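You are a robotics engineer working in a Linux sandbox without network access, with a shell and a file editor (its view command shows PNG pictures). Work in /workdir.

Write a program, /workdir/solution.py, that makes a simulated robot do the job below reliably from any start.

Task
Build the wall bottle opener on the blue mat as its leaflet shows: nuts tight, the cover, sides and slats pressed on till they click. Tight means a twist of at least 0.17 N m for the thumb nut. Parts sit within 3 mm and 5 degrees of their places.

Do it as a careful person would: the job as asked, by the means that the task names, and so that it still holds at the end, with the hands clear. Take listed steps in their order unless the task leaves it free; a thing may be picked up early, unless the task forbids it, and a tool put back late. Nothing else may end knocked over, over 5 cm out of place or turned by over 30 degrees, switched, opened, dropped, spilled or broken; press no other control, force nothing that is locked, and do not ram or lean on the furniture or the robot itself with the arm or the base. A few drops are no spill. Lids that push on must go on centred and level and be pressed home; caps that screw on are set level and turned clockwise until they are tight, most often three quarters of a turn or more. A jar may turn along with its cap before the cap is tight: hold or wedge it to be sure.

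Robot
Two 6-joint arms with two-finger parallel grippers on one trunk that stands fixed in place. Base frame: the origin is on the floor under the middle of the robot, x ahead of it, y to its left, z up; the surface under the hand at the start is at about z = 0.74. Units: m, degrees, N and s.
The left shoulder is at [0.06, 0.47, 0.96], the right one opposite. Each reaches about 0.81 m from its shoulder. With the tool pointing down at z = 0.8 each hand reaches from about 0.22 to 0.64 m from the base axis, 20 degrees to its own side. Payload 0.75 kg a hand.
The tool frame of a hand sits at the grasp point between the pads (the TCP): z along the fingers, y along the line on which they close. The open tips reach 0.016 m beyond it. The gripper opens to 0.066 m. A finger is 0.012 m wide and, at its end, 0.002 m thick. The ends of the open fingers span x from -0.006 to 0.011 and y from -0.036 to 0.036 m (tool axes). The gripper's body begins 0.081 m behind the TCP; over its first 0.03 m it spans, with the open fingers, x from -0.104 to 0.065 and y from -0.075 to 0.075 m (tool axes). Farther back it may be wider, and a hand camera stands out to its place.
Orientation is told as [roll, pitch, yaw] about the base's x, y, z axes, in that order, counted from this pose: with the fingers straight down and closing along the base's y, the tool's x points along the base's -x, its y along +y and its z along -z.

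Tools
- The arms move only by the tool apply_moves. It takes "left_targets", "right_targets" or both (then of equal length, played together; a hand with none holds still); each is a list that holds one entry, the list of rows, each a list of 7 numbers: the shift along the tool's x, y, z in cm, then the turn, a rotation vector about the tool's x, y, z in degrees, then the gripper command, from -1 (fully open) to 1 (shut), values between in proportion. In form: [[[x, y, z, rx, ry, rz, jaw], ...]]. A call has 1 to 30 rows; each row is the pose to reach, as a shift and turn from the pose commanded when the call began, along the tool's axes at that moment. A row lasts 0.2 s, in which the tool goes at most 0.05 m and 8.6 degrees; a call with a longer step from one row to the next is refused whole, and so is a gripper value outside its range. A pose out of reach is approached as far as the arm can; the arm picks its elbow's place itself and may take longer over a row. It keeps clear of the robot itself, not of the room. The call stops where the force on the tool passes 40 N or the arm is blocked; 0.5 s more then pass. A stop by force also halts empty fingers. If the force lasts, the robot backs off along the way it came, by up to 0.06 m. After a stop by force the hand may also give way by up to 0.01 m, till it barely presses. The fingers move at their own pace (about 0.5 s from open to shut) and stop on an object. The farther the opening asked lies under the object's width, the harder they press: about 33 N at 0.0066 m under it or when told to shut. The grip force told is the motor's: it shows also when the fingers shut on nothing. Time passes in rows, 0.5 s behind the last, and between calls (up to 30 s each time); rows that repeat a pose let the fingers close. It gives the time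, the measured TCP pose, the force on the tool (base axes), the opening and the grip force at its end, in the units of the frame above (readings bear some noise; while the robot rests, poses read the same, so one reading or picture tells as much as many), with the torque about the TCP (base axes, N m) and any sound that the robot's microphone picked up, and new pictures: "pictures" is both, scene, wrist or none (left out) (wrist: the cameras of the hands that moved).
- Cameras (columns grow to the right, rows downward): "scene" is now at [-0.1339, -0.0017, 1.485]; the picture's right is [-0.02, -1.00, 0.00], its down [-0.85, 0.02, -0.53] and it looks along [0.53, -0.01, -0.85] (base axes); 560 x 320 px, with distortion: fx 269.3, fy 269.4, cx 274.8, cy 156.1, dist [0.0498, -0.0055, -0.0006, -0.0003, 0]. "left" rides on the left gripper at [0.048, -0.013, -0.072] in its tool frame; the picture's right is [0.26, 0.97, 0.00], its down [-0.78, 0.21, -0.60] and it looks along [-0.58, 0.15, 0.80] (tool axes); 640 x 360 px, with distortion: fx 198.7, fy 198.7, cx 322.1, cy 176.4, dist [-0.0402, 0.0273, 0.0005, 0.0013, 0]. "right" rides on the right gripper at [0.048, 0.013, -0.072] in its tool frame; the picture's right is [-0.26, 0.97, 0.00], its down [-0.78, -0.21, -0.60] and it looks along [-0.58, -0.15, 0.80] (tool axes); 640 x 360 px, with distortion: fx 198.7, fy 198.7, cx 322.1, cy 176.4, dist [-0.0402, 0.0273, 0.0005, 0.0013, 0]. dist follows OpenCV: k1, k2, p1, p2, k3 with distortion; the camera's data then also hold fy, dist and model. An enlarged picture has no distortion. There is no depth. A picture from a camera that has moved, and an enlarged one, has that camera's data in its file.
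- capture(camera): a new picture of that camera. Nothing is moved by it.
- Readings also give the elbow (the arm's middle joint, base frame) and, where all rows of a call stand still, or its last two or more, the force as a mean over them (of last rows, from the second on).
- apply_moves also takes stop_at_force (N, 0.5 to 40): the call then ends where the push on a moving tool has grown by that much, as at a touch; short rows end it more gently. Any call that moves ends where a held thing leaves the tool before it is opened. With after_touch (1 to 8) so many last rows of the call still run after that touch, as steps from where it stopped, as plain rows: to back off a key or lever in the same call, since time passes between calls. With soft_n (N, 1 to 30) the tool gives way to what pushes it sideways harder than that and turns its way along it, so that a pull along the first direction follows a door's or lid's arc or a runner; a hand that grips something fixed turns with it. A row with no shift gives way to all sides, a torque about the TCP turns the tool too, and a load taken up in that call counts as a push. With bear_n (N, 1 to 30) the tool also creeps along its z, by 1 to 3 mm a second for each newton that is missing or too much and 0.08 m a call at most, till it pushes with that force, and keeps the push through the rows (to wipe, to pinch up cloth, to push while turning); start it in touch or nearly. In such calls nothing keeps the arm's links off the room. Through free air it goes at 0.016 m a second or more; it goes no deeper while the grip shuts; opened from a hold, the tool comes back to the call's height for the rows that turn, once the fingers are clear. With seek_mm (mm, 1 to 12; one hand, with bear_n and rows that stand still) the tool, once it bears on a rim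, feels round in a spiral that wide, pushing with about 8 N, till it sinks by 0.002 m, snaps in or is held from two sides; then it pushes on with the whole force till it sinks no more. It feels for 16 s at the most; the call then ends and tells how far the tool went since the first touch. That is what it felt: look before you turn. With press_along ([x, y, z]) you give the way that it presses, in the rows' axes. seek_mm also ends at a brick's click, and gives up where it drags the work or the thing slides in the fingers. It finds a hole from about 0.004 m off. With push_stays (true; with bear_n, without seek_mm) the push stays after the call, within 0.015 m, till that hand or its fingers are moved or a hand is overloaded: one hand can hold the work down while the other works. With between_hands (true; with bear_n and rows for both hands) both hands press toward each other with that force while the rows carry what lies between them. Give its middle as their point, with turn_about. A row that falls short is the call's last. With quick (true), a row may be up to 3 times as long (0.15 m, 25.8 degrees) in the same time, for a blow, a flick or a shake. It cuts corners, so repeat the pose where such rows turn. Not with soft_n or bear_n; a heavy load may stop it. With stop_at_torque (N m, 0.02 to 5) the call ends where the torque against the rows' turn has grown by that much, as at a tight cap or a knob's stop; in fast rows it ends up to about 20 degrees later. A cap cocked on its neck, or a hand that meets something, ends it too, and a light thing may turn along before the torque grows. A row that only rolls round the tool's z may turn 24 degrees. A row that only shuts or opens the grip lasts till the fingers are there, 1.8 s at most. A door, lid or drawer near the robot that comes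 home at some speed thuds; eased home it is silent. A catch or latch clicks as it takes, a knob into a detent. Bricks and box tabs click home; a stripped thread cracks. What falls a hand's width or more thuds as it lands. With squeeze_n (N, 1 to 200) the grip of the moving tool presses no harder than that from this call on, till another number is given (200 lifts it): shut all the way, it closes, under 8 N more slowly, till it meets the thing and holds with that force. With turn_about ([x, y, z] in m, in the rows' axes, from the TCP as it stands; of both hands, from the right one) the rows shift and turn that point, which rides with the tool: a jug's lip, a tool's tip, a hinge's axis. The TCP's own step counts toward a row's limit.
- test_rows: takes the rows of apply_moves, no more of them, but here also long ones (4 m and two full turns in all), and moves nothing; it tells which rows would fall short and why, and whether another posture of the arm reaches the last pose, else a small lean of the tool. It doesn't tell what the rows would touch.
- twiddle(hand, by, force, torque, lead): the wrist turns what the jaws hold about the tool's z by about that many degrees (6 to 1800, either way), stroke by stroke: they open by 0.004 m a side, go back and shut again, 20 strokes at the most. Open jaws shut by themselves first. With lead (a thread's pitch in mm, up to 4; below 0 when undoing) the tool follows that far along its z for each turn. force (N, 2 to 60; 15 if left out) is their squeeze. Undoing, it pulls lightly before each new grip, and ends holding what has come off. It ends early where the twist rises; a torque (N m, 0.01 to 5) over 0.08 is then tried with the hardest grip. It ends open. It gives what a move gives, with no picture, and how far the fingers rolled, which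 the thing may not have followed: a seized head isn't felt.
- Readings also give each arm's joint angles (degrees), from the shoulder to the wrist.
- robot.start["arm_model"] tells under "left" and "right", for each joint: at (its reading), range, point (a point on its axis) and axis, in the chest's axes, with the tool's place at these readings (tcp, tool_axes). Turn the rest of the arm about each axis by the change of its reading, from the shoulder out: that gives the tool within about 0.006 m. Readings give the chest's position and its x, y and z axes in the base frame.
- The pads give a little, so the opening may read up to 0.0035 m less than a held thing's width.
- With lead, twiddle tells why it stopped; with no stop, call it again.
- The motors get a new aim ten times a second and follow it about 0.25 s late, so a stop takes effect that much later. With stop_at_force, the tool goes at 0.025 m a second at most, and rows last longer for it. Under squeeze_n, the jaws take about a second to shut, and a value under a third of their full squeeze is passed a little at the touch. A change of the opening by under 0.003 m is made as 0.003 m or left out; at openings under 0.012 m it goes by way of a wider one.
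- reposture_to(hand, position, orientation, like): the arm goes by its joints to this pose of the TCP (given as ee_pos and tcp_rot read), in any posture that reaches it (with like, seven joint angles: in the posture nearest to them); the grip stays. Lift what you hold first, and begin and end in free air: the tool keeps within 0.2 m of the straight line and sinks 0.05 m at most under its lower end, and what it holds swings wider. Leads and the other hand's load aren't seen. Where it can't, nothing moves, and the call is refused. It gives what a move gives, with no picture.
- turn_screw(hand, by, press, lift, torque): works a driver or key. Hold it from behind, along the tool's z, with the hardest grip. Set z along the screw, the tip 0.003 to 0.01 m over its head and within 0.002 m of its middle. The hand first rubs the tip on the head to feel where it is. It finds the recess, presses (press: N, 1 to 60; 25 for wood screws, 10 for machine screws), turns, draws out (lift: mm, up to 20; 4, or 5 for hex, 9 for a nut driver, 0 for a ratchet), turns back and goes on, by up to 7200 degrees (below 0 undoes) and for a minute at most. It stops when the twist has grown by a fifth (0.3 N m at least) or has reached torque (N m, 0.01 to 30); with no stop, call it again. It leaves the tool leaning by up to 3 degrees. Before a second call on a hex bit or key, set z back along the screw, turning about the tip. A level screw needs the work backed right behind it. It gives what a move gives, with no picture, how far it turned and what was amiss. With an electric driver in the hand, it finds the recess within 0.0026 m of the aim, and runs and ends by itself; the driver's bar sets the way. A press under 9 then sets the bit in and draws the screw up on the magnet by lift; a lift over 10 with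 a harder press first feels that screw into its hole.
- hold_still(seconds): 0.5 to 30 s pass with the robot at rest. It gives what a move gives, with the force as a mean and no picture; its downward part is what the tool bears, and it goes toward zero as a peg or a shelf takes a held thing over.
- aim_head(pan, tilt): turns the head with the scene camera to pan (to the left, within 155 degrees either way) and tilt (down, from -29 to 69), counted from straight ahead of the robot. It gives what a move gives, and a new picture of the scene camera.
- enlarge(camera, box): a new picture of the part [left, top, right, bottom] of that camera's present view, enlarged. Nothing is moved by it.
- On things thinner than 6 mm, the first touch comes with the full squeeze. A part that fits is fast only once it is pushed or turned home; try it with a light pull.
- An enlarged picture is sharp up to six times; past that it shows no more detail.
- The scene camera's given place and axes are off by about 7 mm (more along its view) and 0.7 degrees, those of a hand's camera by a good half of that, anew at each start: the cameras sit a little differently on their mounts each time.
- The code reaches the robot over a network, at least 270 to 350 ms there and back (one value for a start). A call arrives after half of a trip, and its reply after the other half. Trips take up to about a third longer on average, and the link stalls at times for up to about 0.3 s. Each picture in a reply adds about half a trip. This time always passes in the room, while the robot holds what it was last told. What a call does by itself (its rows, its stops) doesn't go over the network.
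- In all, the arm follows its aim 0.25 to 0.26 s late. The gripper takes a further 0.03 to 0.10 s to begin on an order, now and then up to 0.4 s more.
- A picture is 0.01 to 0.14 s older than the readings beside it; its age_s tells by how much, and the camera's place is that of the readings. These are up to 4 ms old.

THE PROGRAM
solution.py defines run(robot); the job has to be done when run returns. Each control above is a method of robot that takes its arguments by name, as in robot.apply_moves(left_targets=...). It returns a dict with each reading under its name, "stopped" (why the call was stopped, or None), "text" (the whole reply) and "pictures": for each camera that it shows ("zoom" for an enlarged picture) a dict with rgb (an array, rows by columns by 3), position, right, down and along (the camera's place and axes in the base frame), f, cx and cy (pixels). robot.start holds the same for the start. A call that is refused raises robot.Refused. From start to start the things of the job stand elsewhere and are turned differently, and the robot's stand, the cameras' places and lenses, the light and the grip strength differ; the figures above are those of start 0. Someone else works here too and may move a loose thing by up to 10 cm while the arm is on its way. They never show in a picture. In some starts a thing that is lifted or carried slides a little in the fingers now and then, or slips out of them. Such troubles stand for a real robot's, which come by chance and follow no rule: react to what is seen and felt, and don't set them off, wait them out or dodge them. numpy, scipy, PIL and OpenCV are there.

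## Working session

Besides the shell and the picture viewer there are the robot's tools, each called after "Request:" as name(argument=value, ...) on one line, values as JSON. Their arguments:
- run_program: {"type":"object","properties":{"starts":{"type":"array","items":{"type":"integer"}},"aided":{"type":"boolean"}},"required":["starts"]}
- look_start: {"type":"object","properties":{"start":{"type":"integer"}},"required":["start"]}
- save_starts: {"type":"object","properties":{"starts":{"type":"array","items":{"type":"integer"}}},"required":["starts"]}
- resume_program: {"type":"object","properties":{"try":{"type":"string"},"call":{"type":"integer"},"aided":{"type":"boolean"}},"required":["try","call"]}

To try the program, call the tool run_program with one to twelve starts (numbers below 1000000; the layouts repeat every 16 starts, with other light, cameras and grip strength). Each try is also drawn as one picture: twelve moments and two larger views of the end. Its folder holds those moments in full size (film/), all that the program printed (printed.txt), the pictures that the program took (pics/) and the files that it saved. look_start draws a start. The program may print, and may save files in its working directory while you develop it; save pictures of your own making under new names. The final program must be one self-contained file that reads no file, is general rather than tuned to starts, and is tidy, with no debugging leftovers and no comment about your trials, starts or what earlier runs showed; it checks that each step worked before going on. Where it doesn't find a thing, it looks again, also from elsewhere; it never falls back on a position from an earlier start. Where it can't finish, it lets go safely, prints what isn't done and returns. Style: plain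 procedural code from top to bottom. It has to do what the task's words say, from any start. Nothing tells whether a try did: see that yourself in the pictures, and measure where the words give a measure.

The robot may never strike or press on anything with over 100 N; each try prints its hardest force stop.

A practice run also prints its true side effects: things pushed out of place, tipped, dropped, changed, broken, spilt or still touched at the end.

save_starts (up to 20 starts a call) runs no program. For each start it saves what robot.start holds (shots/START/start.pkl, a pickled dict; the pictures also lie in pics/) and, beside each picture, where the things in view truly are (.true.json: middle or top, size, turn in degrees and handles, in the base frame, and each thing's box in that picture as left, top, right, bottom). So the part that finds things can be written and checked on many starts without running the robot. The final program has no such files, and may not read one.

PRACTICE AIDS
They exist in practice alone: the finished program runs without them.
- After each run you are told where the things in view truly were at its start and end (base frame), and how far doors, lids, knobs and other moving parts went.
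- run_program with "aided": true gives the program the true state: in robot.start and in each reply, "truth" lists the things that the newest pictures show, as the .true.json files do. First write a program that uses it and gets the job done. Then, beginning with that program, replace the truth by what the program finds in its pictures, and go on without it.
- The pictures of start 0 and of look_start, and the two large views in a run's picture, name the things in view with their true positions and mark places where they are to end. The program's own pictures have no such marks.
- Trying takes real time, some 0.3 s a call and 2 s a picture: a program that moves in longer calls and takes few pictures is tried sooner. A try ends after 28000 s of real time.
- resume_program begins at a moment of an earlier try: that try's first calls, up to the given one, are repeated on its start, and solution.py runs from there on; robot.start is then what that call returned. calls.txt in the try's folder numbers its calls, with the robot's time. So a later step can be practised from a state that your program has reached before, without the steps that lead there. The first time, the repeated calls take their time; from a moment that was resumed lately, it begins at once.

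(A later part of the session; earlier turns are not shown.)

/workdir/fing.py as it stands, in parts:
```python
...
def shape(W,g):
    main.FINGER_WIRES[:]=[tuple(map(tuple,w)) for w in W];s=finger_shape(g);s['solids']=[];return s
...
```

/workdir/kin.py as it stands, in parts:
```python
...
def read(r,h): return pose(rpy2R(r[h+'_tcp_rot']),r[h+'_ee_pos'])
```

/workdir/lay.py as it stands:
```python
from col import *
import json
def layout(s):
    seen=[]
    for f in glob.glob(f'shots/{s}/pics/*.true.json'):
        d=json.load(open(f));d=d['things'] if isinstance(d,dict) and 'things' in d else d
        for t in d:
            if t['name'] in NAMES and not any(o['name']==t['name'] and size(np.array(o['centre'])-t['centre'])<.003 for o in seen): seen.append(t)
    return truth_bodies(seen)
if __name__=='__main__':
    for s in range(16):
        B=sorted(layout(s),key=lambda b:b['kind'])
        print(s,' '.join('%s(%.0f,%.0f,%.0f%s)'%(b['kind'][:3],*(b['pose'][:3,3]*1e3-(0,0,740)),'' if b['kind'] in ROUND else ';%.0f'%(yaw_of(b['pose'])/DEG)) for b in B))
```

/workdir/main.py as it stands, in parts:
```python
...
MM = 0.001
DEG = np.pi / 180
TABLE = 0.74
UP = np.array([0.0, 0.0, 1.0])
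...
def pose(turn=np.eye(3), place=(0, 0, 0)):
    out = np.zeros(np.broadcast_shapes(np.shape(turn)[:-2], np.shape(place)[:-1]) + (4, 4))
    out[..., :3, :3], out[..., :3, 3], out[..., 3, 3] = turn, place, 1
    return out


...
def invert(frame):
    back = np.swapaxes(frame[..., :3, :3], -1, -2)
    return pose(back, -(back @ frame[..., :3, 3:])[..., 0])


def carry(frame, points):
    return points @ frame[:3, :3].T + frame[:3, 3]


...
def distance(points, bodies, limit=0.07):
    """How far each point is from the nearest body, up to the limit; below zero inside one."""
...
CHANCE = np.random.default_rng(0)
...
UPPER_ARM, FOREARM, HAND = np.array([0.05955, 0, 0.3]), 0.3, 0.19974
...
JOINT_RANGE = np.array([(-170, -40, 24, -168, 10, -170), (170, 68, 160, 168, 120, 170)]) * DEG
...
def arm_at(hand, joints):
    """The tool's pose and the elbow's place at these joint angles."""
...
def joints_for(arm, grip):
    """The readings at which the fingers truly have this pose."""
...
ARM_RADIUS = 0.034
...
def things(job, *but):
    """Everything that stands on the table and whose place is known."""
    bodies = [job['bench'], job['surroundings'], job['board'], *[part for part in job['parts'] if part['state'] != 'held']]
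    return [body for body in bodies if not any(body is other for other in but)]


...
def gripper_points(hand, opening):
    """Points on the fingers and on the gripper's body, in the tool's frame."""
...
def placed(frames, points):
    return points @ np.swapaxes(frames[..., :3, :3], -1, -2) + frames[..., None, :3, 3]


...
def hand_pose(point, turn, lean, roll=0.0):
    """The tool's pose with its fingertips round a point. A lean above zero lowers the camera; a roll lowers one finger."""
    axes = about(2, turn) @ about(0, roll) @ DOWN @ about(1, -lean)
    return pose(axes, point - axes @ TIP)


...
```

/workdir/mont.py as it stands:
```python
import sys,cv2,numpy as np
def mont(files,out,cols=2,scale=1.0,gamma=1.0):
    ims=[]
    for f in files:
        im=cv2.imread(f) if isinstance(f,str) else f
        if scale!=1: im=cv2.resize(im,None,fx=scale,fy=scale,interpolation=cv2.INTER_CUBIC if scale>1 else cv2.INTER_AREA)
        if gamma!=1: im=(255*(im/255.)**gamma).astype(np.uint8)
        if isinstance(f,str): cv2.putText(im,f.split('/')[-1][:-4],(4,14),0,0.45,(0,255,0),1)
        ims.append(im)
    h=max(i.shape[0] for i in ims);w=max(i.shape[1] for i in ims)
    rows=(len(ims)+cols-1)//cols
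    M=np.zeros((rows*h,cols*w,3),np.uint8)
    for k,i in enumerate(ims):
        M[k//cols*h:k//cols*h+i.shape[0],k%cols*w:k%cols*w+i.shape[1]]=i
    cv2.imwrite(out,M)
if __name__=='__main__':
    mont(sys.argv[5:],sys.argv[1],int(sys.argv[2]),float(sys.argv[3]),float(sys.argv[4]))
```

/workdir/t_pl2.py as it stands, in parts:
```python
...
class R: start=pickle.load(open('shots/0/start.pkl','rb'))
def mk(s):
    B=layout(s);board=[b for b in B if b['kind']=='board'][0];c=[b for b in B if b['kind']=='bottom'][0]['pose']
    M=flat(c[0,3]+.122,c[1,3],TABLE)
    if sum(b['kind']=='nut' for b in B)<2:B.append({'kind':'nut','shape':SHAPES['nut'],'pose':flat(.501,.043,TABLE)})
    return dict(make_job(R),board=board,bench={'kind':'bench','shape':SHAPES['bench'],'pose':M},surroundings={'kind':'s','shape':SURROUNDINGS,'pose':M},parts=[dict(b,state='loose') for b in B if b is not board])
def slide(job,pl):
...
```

```bash
cd /workdir; export PYTHONPATH=.:$PYTHONPATH OMP_NUM_THREADS=1; cat > t_fetch.py <<'E'
from t_pl2 import *
from scipy.optimize import minimize
np.set_printoptions(precision=1,suppress=True,linewidth=200)
def terms(job,arm,nut,G,op=0.033):
    centre=carry(nut['pose'],UP*0.0145)
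    grips=hand_pose(centre,*G.T[:3])@pose(place=np.insert(G[:,3:],1,0,axis=1))
    level=grips[:,:3,1]*(1,1,0)
    rim=0.0118*level/np.linalg.norm(level,axis=1,keepdims=True)+0.0065*np.sign(grips[:,2:3,1])*UP
    across,_,along=placed(invert(grips),centre+np.stack([rim,-rim],1)).T
    pads=np.minimum(0.016-along,0.005+0.2*(0.016-along)-np.abs(across)).min(0)
    q=joints_for(arm,grips);R=main.JOINT_RANGE.copy();R[1,1]=70*DEG;R[0,2]=16*DEG
    jm=np.minimum(q-R[0],R[1]-q).min(-1)/DEG
    near=jm>-4
    f=np.full(len(G),-.02);b=f.copy();a=f.copy()
    if near.any():
        g=grips[near];fing,body=gripper_points(arm['hand'],op);ob=things(job,nut)
        f[near]=distance(placed(g,fing),ob,.03).min(1);b[near]=distance(placed(g,body),ob,.03).min(1)
        el=arm_at(arm['hand'],q[near])[1];w=g[:,:3,3]-HAND*g[:,:3,2]
        a[near]=distance(w[:,None]+np.linspace(0,1,20)[:,None]*(el-w)[:,None],ob).min(1)-ARM_RADIUS
    return np.column_stack([pads*1e3,jm,f*1e3,b*1e3,a*1e3]),q
for s in map(int,sys.argv[1:]):
  job=mk(s);arm=job['arms'][0];nut=max([p for p in job['parts'] if p['kind']=='nut'],key=lambda p:p['pose'][0,3]) if s!=14 else max([p for p in job['parts'] if p['kind']=='nut'],key=lambda p:p['pose'][0,3])
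  print(s,nut['pose'][:3,3]*1e3)
  W=np.array([1,1.5,1.5,.5,.5])
  for roll in (-42,-32,-22,0,22,32,42):
    for t0 in range(0,360,60):
      low=np.array([t0*DEG,-75*DEG,(roll-3)*DEG,-.005,-.003]);high=np.array([(t0+60)*DEG,75*DEG,(roll+3)*DEG,.005,.01])
      G=CHANCE.uniform(low,high,(600,5))
      for sc in (6,4,3,2,1,1,.5):
        T,q=terms(job,arm,nut,G);m=(T*W).min(1);G=G[np.argsort(-m)[:12]]
        G=np.vstack([G,np.clip(CHANCE.normal(np.repeat(G,10,0),sc*np.array([DEG,DEG,DEG,.3*MM,.3*MM])),low,high)])
      T,q=terms(job,arm,nut,G);m=(T*W).min(1);i=m.argmax()
      if m[i]>-3:print('%.1f'%m[i],G[i]*(57.3,57.3,57.3,1e3,1e3),T[i],q[i]/DEG,flush=True)
E
python3 t_fetch.py 12
```

```text
12 [656.  173.  739.5]
-2.6 [ 51.3  40.7 -23.6   4.5  -2.5] [-0.5 -1.5 -1.2 -5.2 -3.4] [ -39.    71.5   37.6   49.5   59.4 -121.2]
-2.9 [240.  -39.7  33.1  -4.   -3. ] [-0.8 -1.7 -1.4 -5.8  1.2] [-39.9  71.7  39.1  54.8  59.1  42.3]
-2.9 [341.8  30.4  35.   -4.6  -3. ] [-1.2 -1.7  2.2 -5.8 -5.9] [-38.4  71.7  35.5  47.6  60.  -30.6]
-2.5 [280.1 -11.4  44.7  -3.1  -1.9] [-2.5 -1.5 -1.6 -3.2 -4.9] [-38.7  71.5  37.   49.1  59.2  14.8]
-1.6 [330.1  26.3  44.3  -4.6  -0.9] [-1.4 -0.7 -1.1 -0.3 -3.2] [-39.3  70.7  40.9  55.6  56.8 -25.9]
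```

```bash
cd /workdir; export PYTHONPATH=.:$PYTHONPATH OMP_NUM_THREADS=1; cat > t_fetch2.py <<'E'
from t_pl2 import *
np.set_printoptions(precision=1,suppress=True,linewidth=200)
def terms(job,arm,point,G,op):
    grips=hand_pose(point,*G.T[:3])
    q=joints_for(arm,grips);R=main.JOINT_RANGE.copy();R[1,1]=70*DEG;R[0,2]=16*DEG
    jm=np.minimum(q-R[0],R[1]-q).min(-1)/DEG
    near=jm>-4
    f=np.full(len(G),-.02);b=f.copy();a=f.copy()
    if near.any():
        g=grips[near];fing,body=gripper_points(arm['hand'],op);ob=[job['surroundings']]
        f[near]=distance(placed(g,fing),ob,.03).min(1);b[near]=distance(placed(g,body),ob,.03).min(1)
        el=arm_at(arm['hand'],q[near])[1];w=g[:,:3,3]-HAND*g[:,:3,2]
        a[near]=distance(w[:,None]+np.linspace(0,1,20)[:,None]*(el-w)[:,None],ob).min(1)-ARM_RADIUS
    return np.column_stack([jm,f*1e3+3,b*1e3,a*1e3]),q
job=mk(12);W=np.array([1.5,1.5,.5,.5])
def best(arm,p,rollmax,op):
    low=np.array([0,-75*DEG,-rollmax*DEG]);high=np.array([360*DEG,75*DEG,rollmax*DEG])
    G=CHANCE.uniform(low,high,(2500,3))
    for sc in (6,4,2,1):
        T,q=terms(job,arm,p,G,op);m=(T*W).min(1);G=G[np.argsort(-m)[:12]]
        G=np.vstack([G,np.clip(CHANCE.normal(np.repeat(G,8,0),sc*DEG),low,high)])
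    T,q=terms(job,arm,p,G,op);m=(T*W).min(1);i=m.argmax()
    return m[i],G[i]/DEG,T[i],q[i]/DEG
for name,roll,op,z in(('level',0,.033,.012),('poke',60,0,.008)):
  print(name)
  for x in (.69,.675,.66,.645,.63,.615,.6):
    print('%.3f'%x,' '.join('%5.1f'%best(job['arms'][0],np.array([x,y,TABLE+z]),roll,op)[0] for y in(.22,.2,.185,.17,.155,.14,.125,.11)),flush=True)
for p in((.675,.173),(.67,.187),(.656,.19)):print(best(job['arms'][0],np.array([*p,TABLE+.008]),60,0))
E
time python3 t_fetch2.py
```

```text
level
0.690  -2.5  -5.3  -6.5  -6.5  -5.5  -4.8  -4.4  -4.3
0.675  -3.4  -7.5  -8.1  -7.1  -4.1  -1.7  -0.7  -0.5
0.660  -3.5  -7.9 -10.1  -5.6  -2.7   0.2   2.7   3.1
0.645  -4.1  -7.4  -7.4  -3.6  -0.8   2.0   4.8   6.6
0.630 -18.2 -17.0  -5.9  -1.8   1.0   3.7   6.4   9.1
0.615 -20.0 -16.1  -3.6   0.0   2.7   5.3   8.0  10.6
0.600 -20.0 -13.0  -2.1   1.7   4.3   6.9   9.5  12.0
poke
0.690   2.0   0.1  -1.0  -2.4  -3.9  -4.0  -5.0  -4.9
0.675   0.8  -0.9  -2.9  -3.9  -3.4  -2.0  -1.5  -1.0
0.660  -1.4  -3.8  -3.0  -1.5   0.0   0.8   1.8   2.1
0.645  -1.4  -4.5  -2.6   0.8   2.8   4.3   4.6   5.9
0.630  -3.7  -2.8  -0.1   2.8   5.7   7.2   7.7   8.2
0.615  -4.1  -1.1   1.4   3.1   6.9   9.3  10.0  10.1
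0.600  -8.6  -1.2   3.0   5.9   8.5   9.8  10.2  10.2
(np.float64(-4.202696522472941), array([284.2,  -5.5,  58.7]), array([-2.8,  6.6, -8.3, -7.8]), array([-39.1,  72.8,  43.7,  70. ,  51.9,  -7.6]))
(np.float64(-2.6353568387926516), array([ 57.3, -29.2, -38. ]), array([-1.8,  5.2, -4.9, 36. ]), array([-13.2,  71.8,  38.3, -50.5,  56. , -35.9]))
(np.float64(-4.213493146392855), array([ 59.5, -34.6, -34.1]), array([-2.3,  4.9, -8.4, 36. ]), array([-12.4,  72.3,  37.5, -51. ,  61.4, -38.9]))
real	0m21.031s
user	0m20.095s
sys	0m0.908s
```

```bash
cd /workdir; export PYTHONPATH=.:$PYTHONPATH OMP_NUM_THREADS=1; python3 - <<'E'
s=open('t_fetch.py').read()
s=s.replace("""    rim=0.0118*level/np.linalg.norm(level,axis=1,keepdims=True)+0.0065*np.sign(grips[:,2:3,1])*UP
    across,_,along=placed(invert(grips),centre+np.stack([rim,-rim],1)).T
    pads=np.minimum(0.016-along,0.005+0.2*(0.016-along)-np.abs(across)).min(0)
""","""    rim=0.0118*level/np.linalg.norm(level,axis=1,keepdims=True)
    P=np.stack([sg*rim+h*UP for sg in(1,-1) for h in np.linspace(-.0065,.0065,7)],1)
    across,_,along=placed(invert(grips),centre+P).T
    pads=np.minimum(0.016-along,0.005+0.2*(0.016-along)-np.abs(across)).reshape(2,7,-1).max(1).min(0)
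""").replace("(-42,-32,-22,0,22,32,42)","(-42,-32,-24,-16,-8,0,8,16,24,32,42)").replace("-.005,-.003]","-.009,-.01]").replace(".005,.01]",".009,.01]").replace("m[i]>-3","m[i]>-2")
open('t_fetch.py','w').write(s)
E
time python3 t_fetch.py 12 14 4
```

```text
12 [656.  173.  739.5]
-1.6 [330.2  26.7  44.8  -4.6  -1.3] [-1.6 -0.6 -1.  -1.3 -2.6] [-39.5  70.6  41.3  56.4  56.7 -26.6]
14 [680.  319.  739.5]
-0.1 [ 48.8 -24.7 -39.    4.1  -0.9] [-0.1  0.5 -0.   1.8 36. ] [ -0.5  69.5  40.6 -48.6  66.8 -21.5]
-0.1 [ 60.4 -32.4 -39.    3.7  -1.1] [-0.1  1.9 -0.1  2.2 36. ] [  0.3  68.1  45.7 -54.4  63.8 -23.9]
-0.6 [355.6  12.5 -39.   -4.7  -1.2] [-0.5 -0.1  0.3 -1.2 36. ] [ -1.6  70.1  37.1 -43.   66.3  14.2]
2.5 [ 44.9 -14.8 -29.    2.6  -0.3] [ 2.7  2.5  1.7  5.  22.8] [ -4.2  67.5  39.  -33.5  65.2 -33.1]
2.5 [ 62.2 -27.8 -29.    3.   -0.5] [ 2.5  2.1  1.8  5.  36. ] [ -2.2  67.9  41.1 -42.1  64.7 -40.6]
1.0 [326.4  32.  -33.2  -3.4  -1.2] [ 1.   0.6  1.3  2.3 36. ] [ -0.6  69.4  40.6 -48.4  65.   42.8]
3.7 [ 46.8 -12.4 -24.6   1.4  -0.1] [3.9 2.5 2.5 7.5 8.8] [ -5.8  67.5  37.3 -27.3  65.6 -40.5]
2.7 [ 60.6 -23.  -25.6  -0.4  -0.9] [ 2.8  1.8  1.9  5.4 29.2] [ -3.5  68.2  38.3 -35.3  65.5 -46.1]
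-1.2 [298.8  60.2 -21.   -3.4  -5.1] [-1.1 -0.8  6.6 -2.4 22.9] [  3.3  70.8  48.  -70.6  65.8  87.3]
0.8 [360.    8.6 -27.   -4.4  -2.6] [ 0.8  0.6  4.7  2.2 14. ] [ -5.2  69.4  33.2 -27.9  67.8   1.2]
0.1 [ 57.4 -15.4 -19.    0.2  -5.1] [0.2 0.1 8.3 0.4 4. ] [ -6.3  69.9  30.6 -23.6  71.  -55. ]
0.7 [ 86.6 -44.7 -19.   -1.9  -3.9] [ 0.8  0.9  3.7  1.5 36. ] [  0.5  69.1  43.  -52.3  65.  -56. ]
-1.3 [295.1  55.3 -15.2  -3.5  -5.9] [-1.  -0.9  9.2 -2.6 36. ] [  2.4  70.9  43.8 -62.5  67.   87. ]
0.1 [321.3  24.9 -17.   -7.5   2.3] [ 0.2  0.2  4.7  0.1 12.6] [ -5.4  69.8  33.4 -29.6  66.5  39.1]
-1.6 [ 93.7 -47.7 -10.9  -2.8  -7.4] [-1.6 -0.1  7.5 -2.4 36. ] [  1.1  70.1  41.2 -52.8  67.1 -66.6]
-1.5 [291.3  52.8 -10.3  -8.9  -6.1] [-0.6 -1.  14.2 -2.8 36. ] [  1.5  71.   40.5 -58.   68.   88.3]
-0.7 [317.6  20.9 -11.   -7.2  -6. ] [-0.6 -0.4 13.8 -0.5 -1.5] [ -7.1  70.4  28.7 -21.9  70.7  38.8]
-1.3 [284.6  60.6   2.6  -0.5  -6.8] [-0.8 -0.8 11.  -2.7 27.6] [  3.3  70.8  47.  -67.9  66.5 112.8]
-1.4 [109.9 -49.6   8.5   7.2  -7.2] [-1.1 -0.9 15.5 -2.8 36. ] [  0.9  70.9  38.9 -53.8  68.6 -92.7]
-0.9 [138.4 -21.6  11.    7.3  -7.3] [-0.9  1.7 15.  -1.6 -1.7] [  -7.    68.3   32.9  -22.6   67.9 -140.9]
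-0.3 [279.1  56.9  11.    1.7  -4.9] [-0.3 -0.2  5.8 -0.6 34.2] [  2.7  70.2  46.9 -64.7  65.2 120.5]
0.2 [143.3 -19.6  13.8   3.6  -5.9] [ 0.4  0.2 11.5  0.4  0.6] [  -6.7   69.8   30.3  -22.7   70.3 -146.5]
0.0 [239.9  15.9  19.    4.5  -4.2] [0.  0.1 6.2 0.1 7. ] [ -6.   69.9  31.  -23.7  69.9 123.3]
1.0 [270.3  49.7  19.    1.4  -3.2] [ 1.1  0.7  3.2  2.  36. ] [  1.4  69.3  45.4 -58.3  64.3 126.7]
-1.1 [139.9 -27.2  21.    6.7  -5.5] [-1.1 -0.3  9.9 -2.1 29.2] [  -3.5   70.3   32.6  -34.5   69.  -138.2]
-0.2 [240.   18.1  21.    5.2  -1. ] [ 0.2 -0.1  2.3 -0.4 14.7] [ -5.1  70.1  32.3 -27.1  68.7 126.3]
1.4 [262.1  41.1  21.2   1.7  -2.8] [ 1.5  0.9  2.7  2.8 36. ] [ -0.1  69.1  41.8 -49.3  65.1 126. ]
-1.2 [257.7  44.7  29.   -1.4  -0.8] [ 2.1 -0.6  1.  -2.3 36. ] [  1.   70.6  42.1 -56.4  66.4 139.3]
-1.1 [ 1.7 32.8 41.1 -3.4 -1.2] [-0.6 -0.1 -0.6 -2.2 -2.1] [-28.2  70.1  42.5  55.7  65.  -41.4]
-1.1 [359.7  31.7  42.1  -3.6  -1.4] [-1.   0.1 -0.6 -0.6 -2.1] [-28.2  69.9  43.   56.1  64.7 -39.9]
4 [661.  188.  739.5]
-0.5 [ 54.6  49.8 -39.   -3.6  -1.9] [-0.5 -0.   0.3 -0.9 36. ] [ -39.8   70.    48.4   70.8   57.1 -153. ]
-0.8 [ 60.   44.9 -39.   -2.   -2.1] [-0.8 -0.5 -0.4 -1.1 36. ] [ -39.5   70.5   45.4   65.3   57.9 -150.6]
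-0.1 [155.3 -30.  -39.    3.9  -1. ] [-0.1  2.8 -0.1  0.6 36. ] [-37.1  67.2  46.9  54.1  52.1 148.9]
0.7 [ 49.9  48.2 -29.1  -1.6  -2.3] [ 0.7  0.9  1.9  1.9 36. ] [ -38.9   69.1   46.9   63.1   55.9 -136.2]
-0.1 [ 60.   38.1 -29.   -1.1  -3. ] [-0.   0.1  2.5 -0.3 36. ] [ -37.5   69.9   40.3   50.6   58.8 -131. ]
2.2 [159.4 -30.6 -29.2   2.4  -0.6] [ 2.4  4.9  1.5  4.7 27.2] [-35.   65.1  47.9  44.6  49.4 149.1]
-0.7 [181.5 -43.7 -29.3  -1.8  -3.4] [-0.4 -0.3 -0.  -1.3 36. ] [-38.6  70.3  42.5  57.   58.6 124. ]
1.1 [ 43.7  48.3 -21.   -5.    4.2] [ 3.1  0.8  2.5  2.3 36. ] [ -37.6   69.2   45.2   59.    55.  -122.3]
-1.7 [ 61.   35.2 -26.6  -1.1  -1.2] [ 2.2 -0.9  1.9 -3.3 36. ] [ -36.6   70.9   36.8   45.4   60.3 -125.3]
2.7 [168.3 -31.6 -24.3   3.6   0.1] [ 2.7  2.1  2.1  5.5 24.8] [-34.8  67.9  40.8  40.2  54.9 144.8]
2.0 [180.8 -37.  -21.   -2.   -2.1] [ 2.2  1.4  1.3  4.  36. ] [-36.2  68.6  41.1  44.7  57.2 129.4]
4.7 [ 39.   41.1 -14.5  -3.    0.2] [ 5.4  3.2  5.5  9.4 31.8] [ -35.7   66.8   45.3   47.1   52.9 -104.6]
-1.8 [ 60.   22.7 -18.9  -1.6  -2.5] [ 2.7 -1.1  5.9 -3.6  6.6] [ -32.4   71.1   30.1   26.4   63.4 -105. ]
2.9 [180.  -35.4 -16.5   4.5  -1.4] [ 3.   2.5  5.2  5.8 23.4] [-34.7  67.5  41.1  39.5  54.8 132. ]
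4.1 [186.7 -38.6 -13.    2.9  -1.7] [ 4.1  3.   5.8  8.2 27.9] [-35.2  67.   43.2  42.6  53.9 121.6]
3.5 [26.3 47.2 -5.  -3.1 -0.3] [ 5.4  4.3  9.1  7.1 36. ] [-36.6  65.7  49.7  54.5  50.2 -96.3]
0.2 [180.  -27.  -11.    1.1  -6.4] [0.3 0.3 9.5 0.5 9.5] [-32.4  69.7  32.2  25.9  62.2 141.2]
4.0 [187.5 -36.4 -11.   -0.4  -0.5] [ 4.1  2.9  3.2  7.9 23.2] [-34.6  67.1  42.2  38.9  54.6 122.9]
4.8 [22.4 45.8  1.1 -3.8 -2.2] [ 5.1  3.3 12.2  9.7 36. ] [-36.5  66.7  46.3  51.   53.  -85.5]
3.3 [204.4 -39.4   0.2   3.5  -4.7] [ 3.3  2.4 13.9  6.6 28. ] [-35.2  67.6  41.   40.9  56.4 101.6]
5.7 [10.4 44.4 11.  -2.5  0.7] [ 5.8  3.9  5.9 11.3 35.3] [-36.1  66.1  48.1  51.3  50.5 -70.7]
3.1 [215.5 -36.6   9.2   1.   -3.5] [ 3.1  2.5  8.9  6.7 24.2] [-34.8  67.5  40.7  38.4  56.3  89.2]
-0.1 [360.   26.7  11.    1.6  -3.6] [ 2.1  0.3  5.9 -0.2  9. ] [-32.4  69.7  32.8  25.9  61.9 -39. ]
5.4 [ 8.4 43.5 13.  -3.  -0.3] [ 5.4  3.8  5.9 10.7 35.1] [-36.1  66.2  47.4  50.3  51.1 -66.9]
3.9 [227.9 -28.8  17.5  -0.3  -1.3] [ 3.9  3.   4.3  8.  15.2] [-33.2  67.   40.3  31.9  55.4  79.9]
-0.8 [244.6 -14.   18.8  -5.   -5.9] [-0.7 -0.5  8.1  1.   0.3] [-30.6  70.5  29.1  17.4  64.   77.1]
3.2 [359.6  34.9  17.1  -3.9  -2.1] [ 3.2  2.2  4.9  6.4 24.3] [-34.8  67.8  40.4  39.3  55.7 -47.1]
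3.1 [ 4.  43.7 21.  -1.8 -0.7] [ 3.6  2.1  2.1  6.2 36. ] [-37.2  67.9  45.3  53.4  54.  -60.8]
3.6 [232.2 -28.8  21.    0.9  -0. ] [ 4.6  3.7  2.7  7.2 16.4] [-33.5  66.3  42.6  34.7  53.4  72.1]
3.5 [240.  -25.   23.   -0.   -0.7] [ 3.5  2.5  2.5  7.3 16.3] [-33.3  67.5  39.5  32.3  56.   67.1]
3.0 [311.9  12.9  27.   -2.   -0.4] [3.  2.5 2.3 6.2 5.9] [-31.9  67.5  38.   25.9  56.1   8.2]
-0.0 [ 0.  41.9 29.   2.7 -3. ] [ 0.   0.1 -0.   2.7 36. ] [-38.3  69.9  42.6  55.1  58.2 -53.8]
2.4 [235.2 -31.8  29.    2.5  -0.6] [ 2.4  6.8  1.6  5.1 23.5] [-34.7  63.2  52.1  46.7  46.2  53.9]
2.6 [273.2  -6.5  29.    0.1  -0.4] [2.6 2.5 1.8 8.8 6.3] [-31.9  67.5  38.   26.3  56.6  42. ]
2.6 [316.8  16.3  29.   -2.7  -0.4] [ 2.6  3.8  1.8  6.3 10.5] [-32.7  66.2  41.8  30.6  52.9   0.1]
-0.1 [240.  -30.2  39.    3.9  -1. ] [-0.1  9.5 -0.   1.1 26.5] [-35.   60.5  61.   60.4  39.2  31.6]
-0.1 [276.1  -9.   39.    4.4  -0.8] [-0.1  5.5 -0.1 13.6 23.4] [-34.6  64.5  48.4  42.9  50.3  22.8]
-0.1 [304.8  22.5  39.   -4.1  -0.9] [-0.1 12.3 -0.1  3.5  6.3] [-32.5  57.7  64.9  52.9  29.2 -10.3]
real	1m12.882s
user	1m12.337s
sys	0m0.331s
```

```bash
cd /workdir; export PYTHONPATH=.:$PYTHONPATH OMP_NUM_THREADS=1; ls runs/032_start28/film; python3 - <<'E'
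import cv2,numpy as np,glob
a=cv2.imread(sorted(glob.glob('runs/032_start28/film/05*'))[0]);print(a.shape)
from mont import mont
fs=['runs/032_start28/L%03d.jpg'%i for i in (26,27)]
ims=[cv2.imread(f)[:,:640] for f in fs]
h,w=a.shape[:2]
c=cv2.resize(a[int(.2*h):int(.65*h),int(.15*w):int(.6*w)],(640,360),interpolation=cv2.INTER_CUBIC)
b=cv2.imread(sorted(glob.glob('runs/032_start28/film/07*'))[0]);d=cv2.resize(b[int(.2*h):int(.65*h),int(.15*w):int(.6*w)],(640,360),interpolation=cv2.INTER_CUBIC)
mont(ims+[c,d],'v/x.png',2)
E
```

```text
00_0s.png
01_41s.png
02_69s.png
03_114s.png
04_162s.png
05_228s.png
06_298s.png
07_393s.png
08_557s.png
09_726s.png
10_806s.png
11_885s.png
(400, 640, 3)
```

View /workdir/v/x.png

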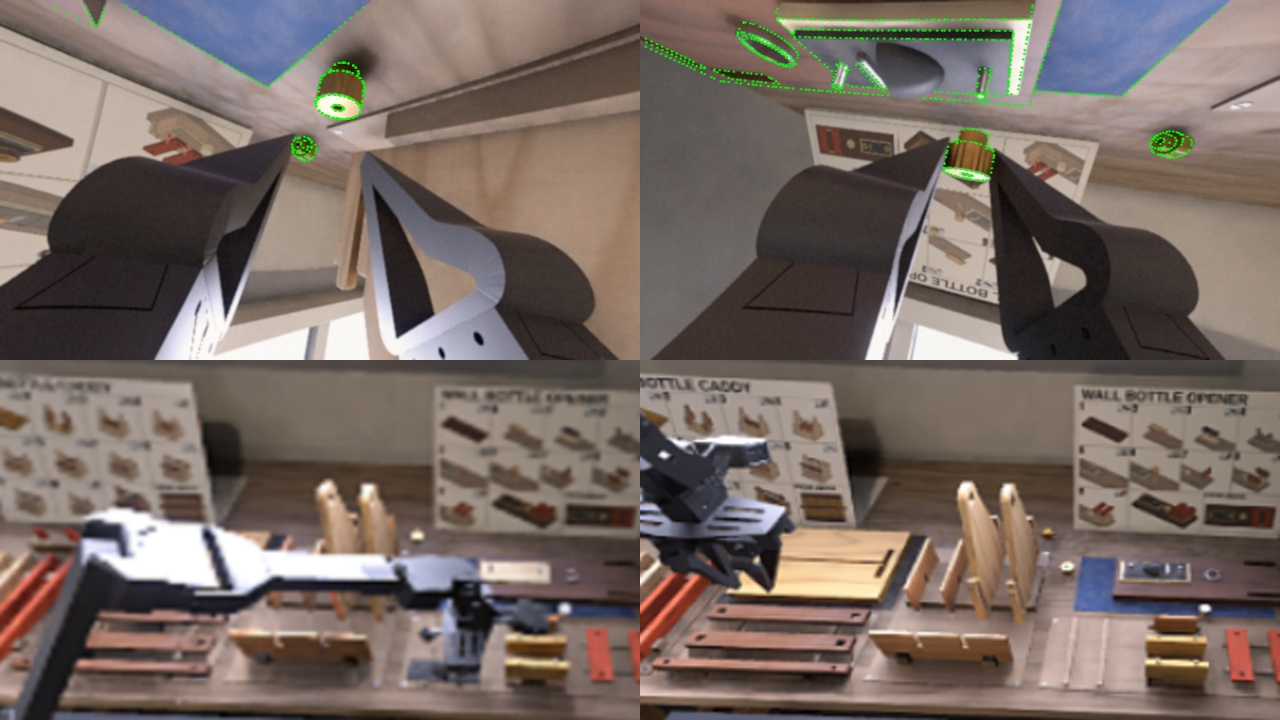

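```bash
cd /workdir; export PYTHONPATH=.:$PYTHONPATH OMP_NUM_THREADS=1; python3 - <<'E'
s=open('t_fetch.py').read()
s=s.replace("-ARM_RADIUS","-.024").replace("(-42,-32,-24,-16,-8,0,8,16,24,32,42)","(-48,-42,-32,-24,-12,0,12,24,32,42,48)").replace("m[i]>-2:print(","m[i]>-2.5:print(bind(job,arm,nut,G[i]),")
s=s.replace("for s in map","""def bind(job,arm,nut,g):
    grip=hand_pose(carry(nut['pose'],UP*0.0145),*g[:3])@pose(place=np.insert(g[3:],1,0));body=gripper_points('left',.033)[1]
    d=distance(carry(grip,body),things(job,nut));k=d.argmin();return '%s %s'%(body[k]*1e3,carry(invert(job['bench']['pose'])@grip,body[k])*1e3)
for s in map""")
open('t_fetch3.py','w').write(s)
E
time python3 t_fetch3.py 12
```

```text
12 [656.  173.  739.5]
[-28.  75. -83.] [  8.8 260.9  69.5] -2.0 [ 51.1  40.6 -22.9   5.1  -5.5] [-1.9 -1.2  0.1 -3.9  7.9] [ -39.2   71.2   37.5   48.9   59.9 -120.3]
[ 28.   53.6 -83. ] [ 57.5 259.1 106.4] -1.1 [338.2  28.1  35.   -2.9  -2.8] [-1.  -0.6  1.8 -2.1  0.5] [-38.   70.6  37.4  46.2  58.8 -27.4]
[ 64.   8. -84.] [ 36.9 260.2  87.7] -1.8 [297.7   2.1  44.8  -4.4  -1.1] [-1.8 -1.  -1.1 -3.2  2. ] [-38.3  71.   37.6  47.7  58.    3.4]
[ 28.   53.6 -83. ] [ 60.1 257.6 106.4] -0.6 [332.2  27.2  39.5  -4.4  -1.1] [-0.6  0.7  0.1 -0.6  0.1] [-38.4  69.3  41.7  51.   55.3 -26. ]
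[ 64.   8. -84.] [ 34.1 260.5  86.9] -1.9 [300.    2.8  45.   -1.4  -1.2] [-1.9 -1.2 -1.2 -3.5  2.8] [-38.4  71.2  37.3  48.1  59.1   1.5]
[ 64.   8. -84.] [ 21.1 256.9  65.8] -1.6 [323.4  24.2  45.   -4.7  -1.2] [-1.6  2.4 -1.   0.1  4.4] [-38.8  67.6  47.2  57.3  51.6 -24.2]
real	0m22.171s
user	0m21.910s
sys	0m0.172s
```

```bash
cd /workdir; awk '/^#91 PLAN/{p=1} /^#110 PLAN/{p=0} p' runs/032_start30/log.txt | cut -c1-190;  awk '/^#112 PLAN/{p=1} /^#129 PLAN/{p=0} p' runs/032_start36/log.txt | cut -c1-190; awk '/^#115 PLAN/{p=1} /^#165 /{p=0} p' runs/032_start42/log.txt | cut -c1-190 | head -40; for a in "30 9[4-9] 104" "36 11[5-9] 124" "42 1[12][0-9] 133"; do set -- $a; awk "/^#$2 /{p=1} /^#$3 /{p=0} p" runs/032_start$1/replies.txt | grep  '^#\|ee_pos\|tcp_rot\|gap\|reach' | grep -v right_ | paste -sd' ' | sed 's/#/\n#/g; s/left_//g' | cut -c1-160; done; python3 mont.py v/x.png 1 1 1 runs/032_start42/L020.jpg runs/032_start42/L021.jpg runs/032_start42/L023.jpg
```

```text
#91 PLAN nut ('rest', 'left', 0.0, -8, array([-1., -2., 14.]))
#91 take_hold
 #95 L17 ok x5 m0.71 brd 0.00/0 cam 0.3/0.1 nut 0.72/206 true [-279.  145.    8.] err [-0.8  1.5 -0.5] tilt 0/0
#99 put_down
 #103 L18 ok x5 m0.65 brd 0.68/193 cam 1.9/0.3 nut 0.55/225 true [-142. -126.   52.] err [-0.2  1.3  0.8] tilt 1/10 at [ 1.5  5.2 41.2  0.2 -0.9  0.3]
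 #106   bear 2 [0.4 2.5 0.6 0.5 0.  0. ] [-3.3, 1.3, 7.3]
 #110 L19 ok x4 m0.71 brd 0.72/180 cam 0.3/0.1 nut 0.67/206 true [-141. -133.   12.] err [ 1.3  0.5 -0.5] tilt 0/0
#112 PLAN nut ('rest', 'left', 0.0, 6, array([ 1., -1., 14.]))
#112 take_hold
 #115 L19 ok x4 m0.70 brd 0.85/58 cam 1.6/0.4 nut 0.75/239 true [-197.  108.    8.] err [-0.6  0.6  1.5] tilt 0/0
#119 put_down
 #122 L20 ok x5 m0.63 brd 0.58/357 cam 1.6/0.4 nut 0.71/265 true [-145.  -98.   52.] err [ 1.1 -0.5  1.9] tilt 0/1 at [ 1.5 -7.6 42.  -0.4  0.   0.7]
 #125   bear 2 [ 0.9 -1.4  2.2 -0.2 -0.4 -0. ] [-2.5, 3.0, 6.2]
 #129 L21 ok x5 m0.69 brd 0.67/322 cam 1.2/0.4 nut 0.77/242 true [-151.  -99.   12.] err [0.4 0.6 0.8] tilt 0/0
#115 PLAN nut ('rest', 'left', 4.1, 40, array([ 0., -0., 12.]))
#115 take_hold
 #120 L20 ok x1 m0.78 brd 0.89/25 cam 2.4/0.3 nut 0.74/256 true [224. -13.   8.] err [ 0.9 -1.1 -0.1] tilt 0/0
#126 put_down
 #132 L21 BAD x5 m0.57 brd 0.87/78 cam 9.0/0.2 nut 0.40/167 true [110. 214.  37.] err [-4.7 -0.  11.8] tilt 0/2 at [-1.5 -4.  40.1  0.2  0.3 -0.1]
 #134 L22 BAD x5 m0.60 brd 0.86/78 cam 0.2/0.0 nut 0.39/193 true [110. 213.  38.] err [ 2.9  2.  15. ] tilt 0/2 at [-1.4 -3.6 40.3  0.2  0.3 -0.1]
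#134 put_down FALSE
#134 FAILED nut
#134 free_hand
 #134 put_down
  #137 L23 BAD x5 m0.58 brd 0.83/84 cam 0.3/0.0 nut 0.38/184 true [100. 211.  34.] err [ 3.5  2.3 15.4] tilt 1/2 at [-2.5  5.9 36.7 -0.   0.7  4.7]
  #139 L24 BAD x5 m0.57 brd 0.82/83 cam 0.7/0.2 nut 0.34/161 true [100. 212.  34.] err [ 5.4  1.7 15.5] tilt 1/2 at [-2.   4.6 36.5 -0.1  0.9  4.7]
 #139 put_down FALSE
#142 free_hand FALSE
#142 survey
#149 PLAN nut ('fit', 'right', 3.5, 25, array([-0., -0., 12.]))
#149 take_hold
 #153 L25 ok x1 m0.71 brd 0.73/104 cam 2.1/0.4 nut 0.66/140 true [ 94. 208.  12.] err [6.5 0.2 0.6] tilt 1/0
#160 L26 ok x1 m0.72 brd 0.69/466 cam 0.6/0.2 nut 0.80/259 true [-140.   -3.   77.] err [ 1.6 -0.3  1.2] tilt 1/1 at [ 4.5 -1.2 32.7 -0.3 -0.8  0.7]
#161 lower_onto
 #164 L27 ok x5 m0.69 brd 0.65/385 cam 0.7/0.2 nut 0.78/259 true [-136.    1.   65.] err [ 1.6 -0.7  0.3] tilt 0/0 at [-0.3 -0.  19.8 -0.3  0.1 -0.2]
 #166   bear 4 [-0.4 -0.2 13.9 -0.1  0.  -0.2] [-0.9, -0.5, 7.2]
 #167   bear 4 [-0.2  0.8 11.5 -0.1  0.2  0.1] [-4.7, -1.6, 3.8]
 #168   bear 4 [-0.4  0.2  6.   0.1  0.1  0.1] [2.4, 0.8, 7.5]
 #170 L28 ok x1 m0.76 brd 0.73/309 cam 0.4/0.1 nut 0.82/259 true [-135.    1.   51.] err [ 1.1 -1.3  1. ] tilt 0/0 at [ 0.1  0.7  6.5 -0.4  0.1  0.3]
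#170 catch_thread
 #171   bear 4 [ 0.2  1.2  6.6  0.2 -0.2  0. ] [12.4, 9.6, -0.8]
 #172   bear 4 [ 0.1  1.   6.6  0.2 -0.2  0. ] [1.9, 2.3, 1.5]
 #173   bear 4 [ -0.4   0.4   6.4  -0.1   0.1 -12. ] [-8.5, -7.8, 6.6]
 #174   bear 4 [ -0.5  -0.3   6.4  -0.1   0.1 -23.7] [-9.1, -7.9, 6.8]
 #175   bear 4 [ -0.7  -0.3   6.3  -0.    0.2 -35.6] [-7.2, -8.7, 6.3]
 #176   bear 4 [ -0.8  -0.5   6.3  -0.2   0.1 -48.1] [-10.3, -10.2, 6.8]
 #177   bear 4 [ -1.1  -0.8   6.5  -0.2  -0.2 -60. ] [-11.4, -11.6, 6.3]
 #178   bear 4 [ -1.2  -0.8   6.5  -0.3  -0.1 -60.1] [-12.6, -11.3, 3.0]
#178 push_down
#183 L29 ok x1 m0.73 brd 0.61/149 cam 2.0/0.5 nut 0.74/245 true [-135.    1.   51.] err [ 0.8 -1.7 -0. ] tilt 0/0
#183 over place [0.98 0.45 5.6 ] [0.77 0.36 5.36]
#183 screw_tight
 #187 L30 ok x1 m0.77 brd 0.72/271 cam 0.7/0.3 nut 0.78/247 true [-135.    1.   51.] err [ 0.9 -1.5  0.3] tilt 0/0
 #187 over place [0.71 0.52 5.91] [0.54 0.5  5.72]

#94 capture {'camera': 'left'} 
#95 enlarge {'camera': 'left', 'box': [239, 86, 399, 176]} 
#96 apply_moves {} ee_pos: [0.6733, 0.3239, 0.7703] tcp_rot: [-24.4, 9.5, 43.1] finger_gap: 0.0336 
#97 apply_moves {} ee_pos: [0.6773, 0.3218, 0.7604] tcp_rot: [-24.4, 9.5, 43.1] finger_gap: 0.0336 
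#98 apply_moves {} ee_pos: [0.6775, 0.3215, 0.7607] tcp_rot: [-24.5, 9.5, 43.1] finger_gap: 0.0255 
#99 apply_moves {} ee_pos: [0.665, 0.3324, 0.7873] tcp_rot: [-24.5, 9.9, 43.0] finger_gap: 0.0255 
#100 apply_moves {} ee_pos: [0.5561, 0.167, 1.0558] tcp_rot: [-25.8, -20.6, -11.1] finger_gap: 0.0255 
#101 apply_moves {} ee_pos: [0.4146, 0.1861, 0.808] tcp_rot: [-26.3, 10.4, -61.5] finger_gap: 0.0246 
#102 capture {'camera': 'left'} 
#103 enlarge {'camera': 'left', 'box': [240, 102, 400, 192]}

#115 enlarge {'camera': 'left', 'box': [249, 60, 409, 150]} 
#116 apply_moves {} ee_pos: [0.651, 0.1778, 0.7772] tcp_rot: [28.3, -7.5, -71.3] finger_gap: 0.0335 
#117 apply_moves {} ee_pos: [0.6571, 0.1813, 0.7674] tcp_rot: [29.0, -7.3, -71.8] finger_gap: 0.0335 
#118 apply_moves {} ee_pos: [0.6576, 0.1809, 0.7665] tcp_rot: [28.7, -7.4, -71.4] finger_gap: 0.0255 
#119 apply_moves {} ee_pos: [0.6394, 0.1753, 0.7911] tcp_rot: [28.0, -6.9, -71.0] finger_gap: 0.0255 
#120 apply_moves {} ee_pos: [0.4496, 0.1203, 0.8086] tcp_rot: [27.8, -8.5, -71.1] finger_gap: 0.0255 
#121 capture {'camera': 'left'} 
#122 enlarge {'camera': 'left', 'box': [228, 78, 414, 183]} 
#123 apply_moves {} ee_pos: [0.4485, 0.1281, 0.7768] tcp_rot: [27.8, -8.2, -71.2] finger_gap: 0.0255

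#110 enlarge {'camera': 'right', 'box': [187, 83, 456, 234]} 
#111 apply_moves {} ee_pos: [0.2493, 0.4198, 1.0526] tcp_rot: [-0.4, -0.7, 0.0] finger_gap: 0.0517 
#112 apply_moves {} ee_pos: [0.2492, 0.4198, 1.0525] tcp_rot: [-0.4, -0.7, 0.0] finger_gap: 0.0517 
#113 apply_moves {} ee_pos: [0.2491, 0.4198, 1.0524] tcp_rot: [-0.4, -0.7, 0.0] finger_gap: 0.0517 
#114 capture {'camera': 'right'} 
#115 enlarge {'camera': 'right', 'box': [198, 63, 440, 199]} 
#116 apply_moves {} ee_pos: [0.2487, 0.4201, 1.0519] tcp_rot: [-0.3, -0.7, 0.0] finger_gap: 0.0517 
#117 apply_moves {} ee_pos: [0.4746, 0.242, 1.0418] tcp_rot: [-14.8, -21.7, 43.0] finger_gap: 0.0376 
#118 apply_moves {} ee_pos: [0.5268, 0.2536, 0.7952] tcp_rot: [-2.4, -36.9, 54.7] finger_gap: 0.0376 
#119 capture {'camera': 'left'} 
#120 enlarge {'camera': 'left', 'box': [247, 53, 407, 143]} 
#121 apply_moves {} ee_pos: [0.5244, 0.2553, 0.7681] tcp_rot: [-1.8, -36.9, 54.3] finger_gap: 0.0376 
#122 apply_moves {} ee_pos: [0.5238, 0.2556, 0.7568] tcp_rot: [-1.8, -36.9, 54.4] finger_gap: 0.0376 
#123 apply_moves {} ee_pos: [0.5215, 0.2575, 0.7654] tcp_rot: [-0.8, -37.1, 54.0] finger_gap: 0.0376 
#124 apply_moves {} ee_pos: [0.5252, 0.255, 0.7575] tcp_rot: [-2.0, -37.2, 54.5] finger_gap: 0.0376 
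#125 apply_moves {} ee_pos: [0.5255, 0.2551, 0.7573] tcp_rot: [-2.2, -37.4, 54.7] finger_gap: 0.0224 
#126 apply_moves {} ee_pos: [0.5239, 0.2569, 0.7881] tcp_rot: [-1.6, -37.6, 54.5] finger_gap: 0.0224 
#127 apply_moves {} ee_pos: [0.4852, 0.0276, 0.9607] tcp_rot: [-31.1, -18.2, 41.4] finger_gap: 0.0224 
#128 apply_moves {} ee_pos: [0.423, 0.1169, 0.8657] tcp_rot: [-4.8, -13.4, -43.3] finger_gap: 0.0224 
#129 apply_moves {} ee_pos: [0.344, 0.1809, 0.8279] tcp_rot: [0.4, -26.8, -117.1] finger_gap: 0.0224 
#130 apply_moves {} ee_pos: [0.3262, 0.1279, 0.8068] tcp_rot: [0.2, -41.2, -116.3] finger_gap: 0.0224 
#131 capture {'camera': 'left'} 
#132 enlarge {'camera': 'left', 'box': [215, 83, 413, 194]}
```

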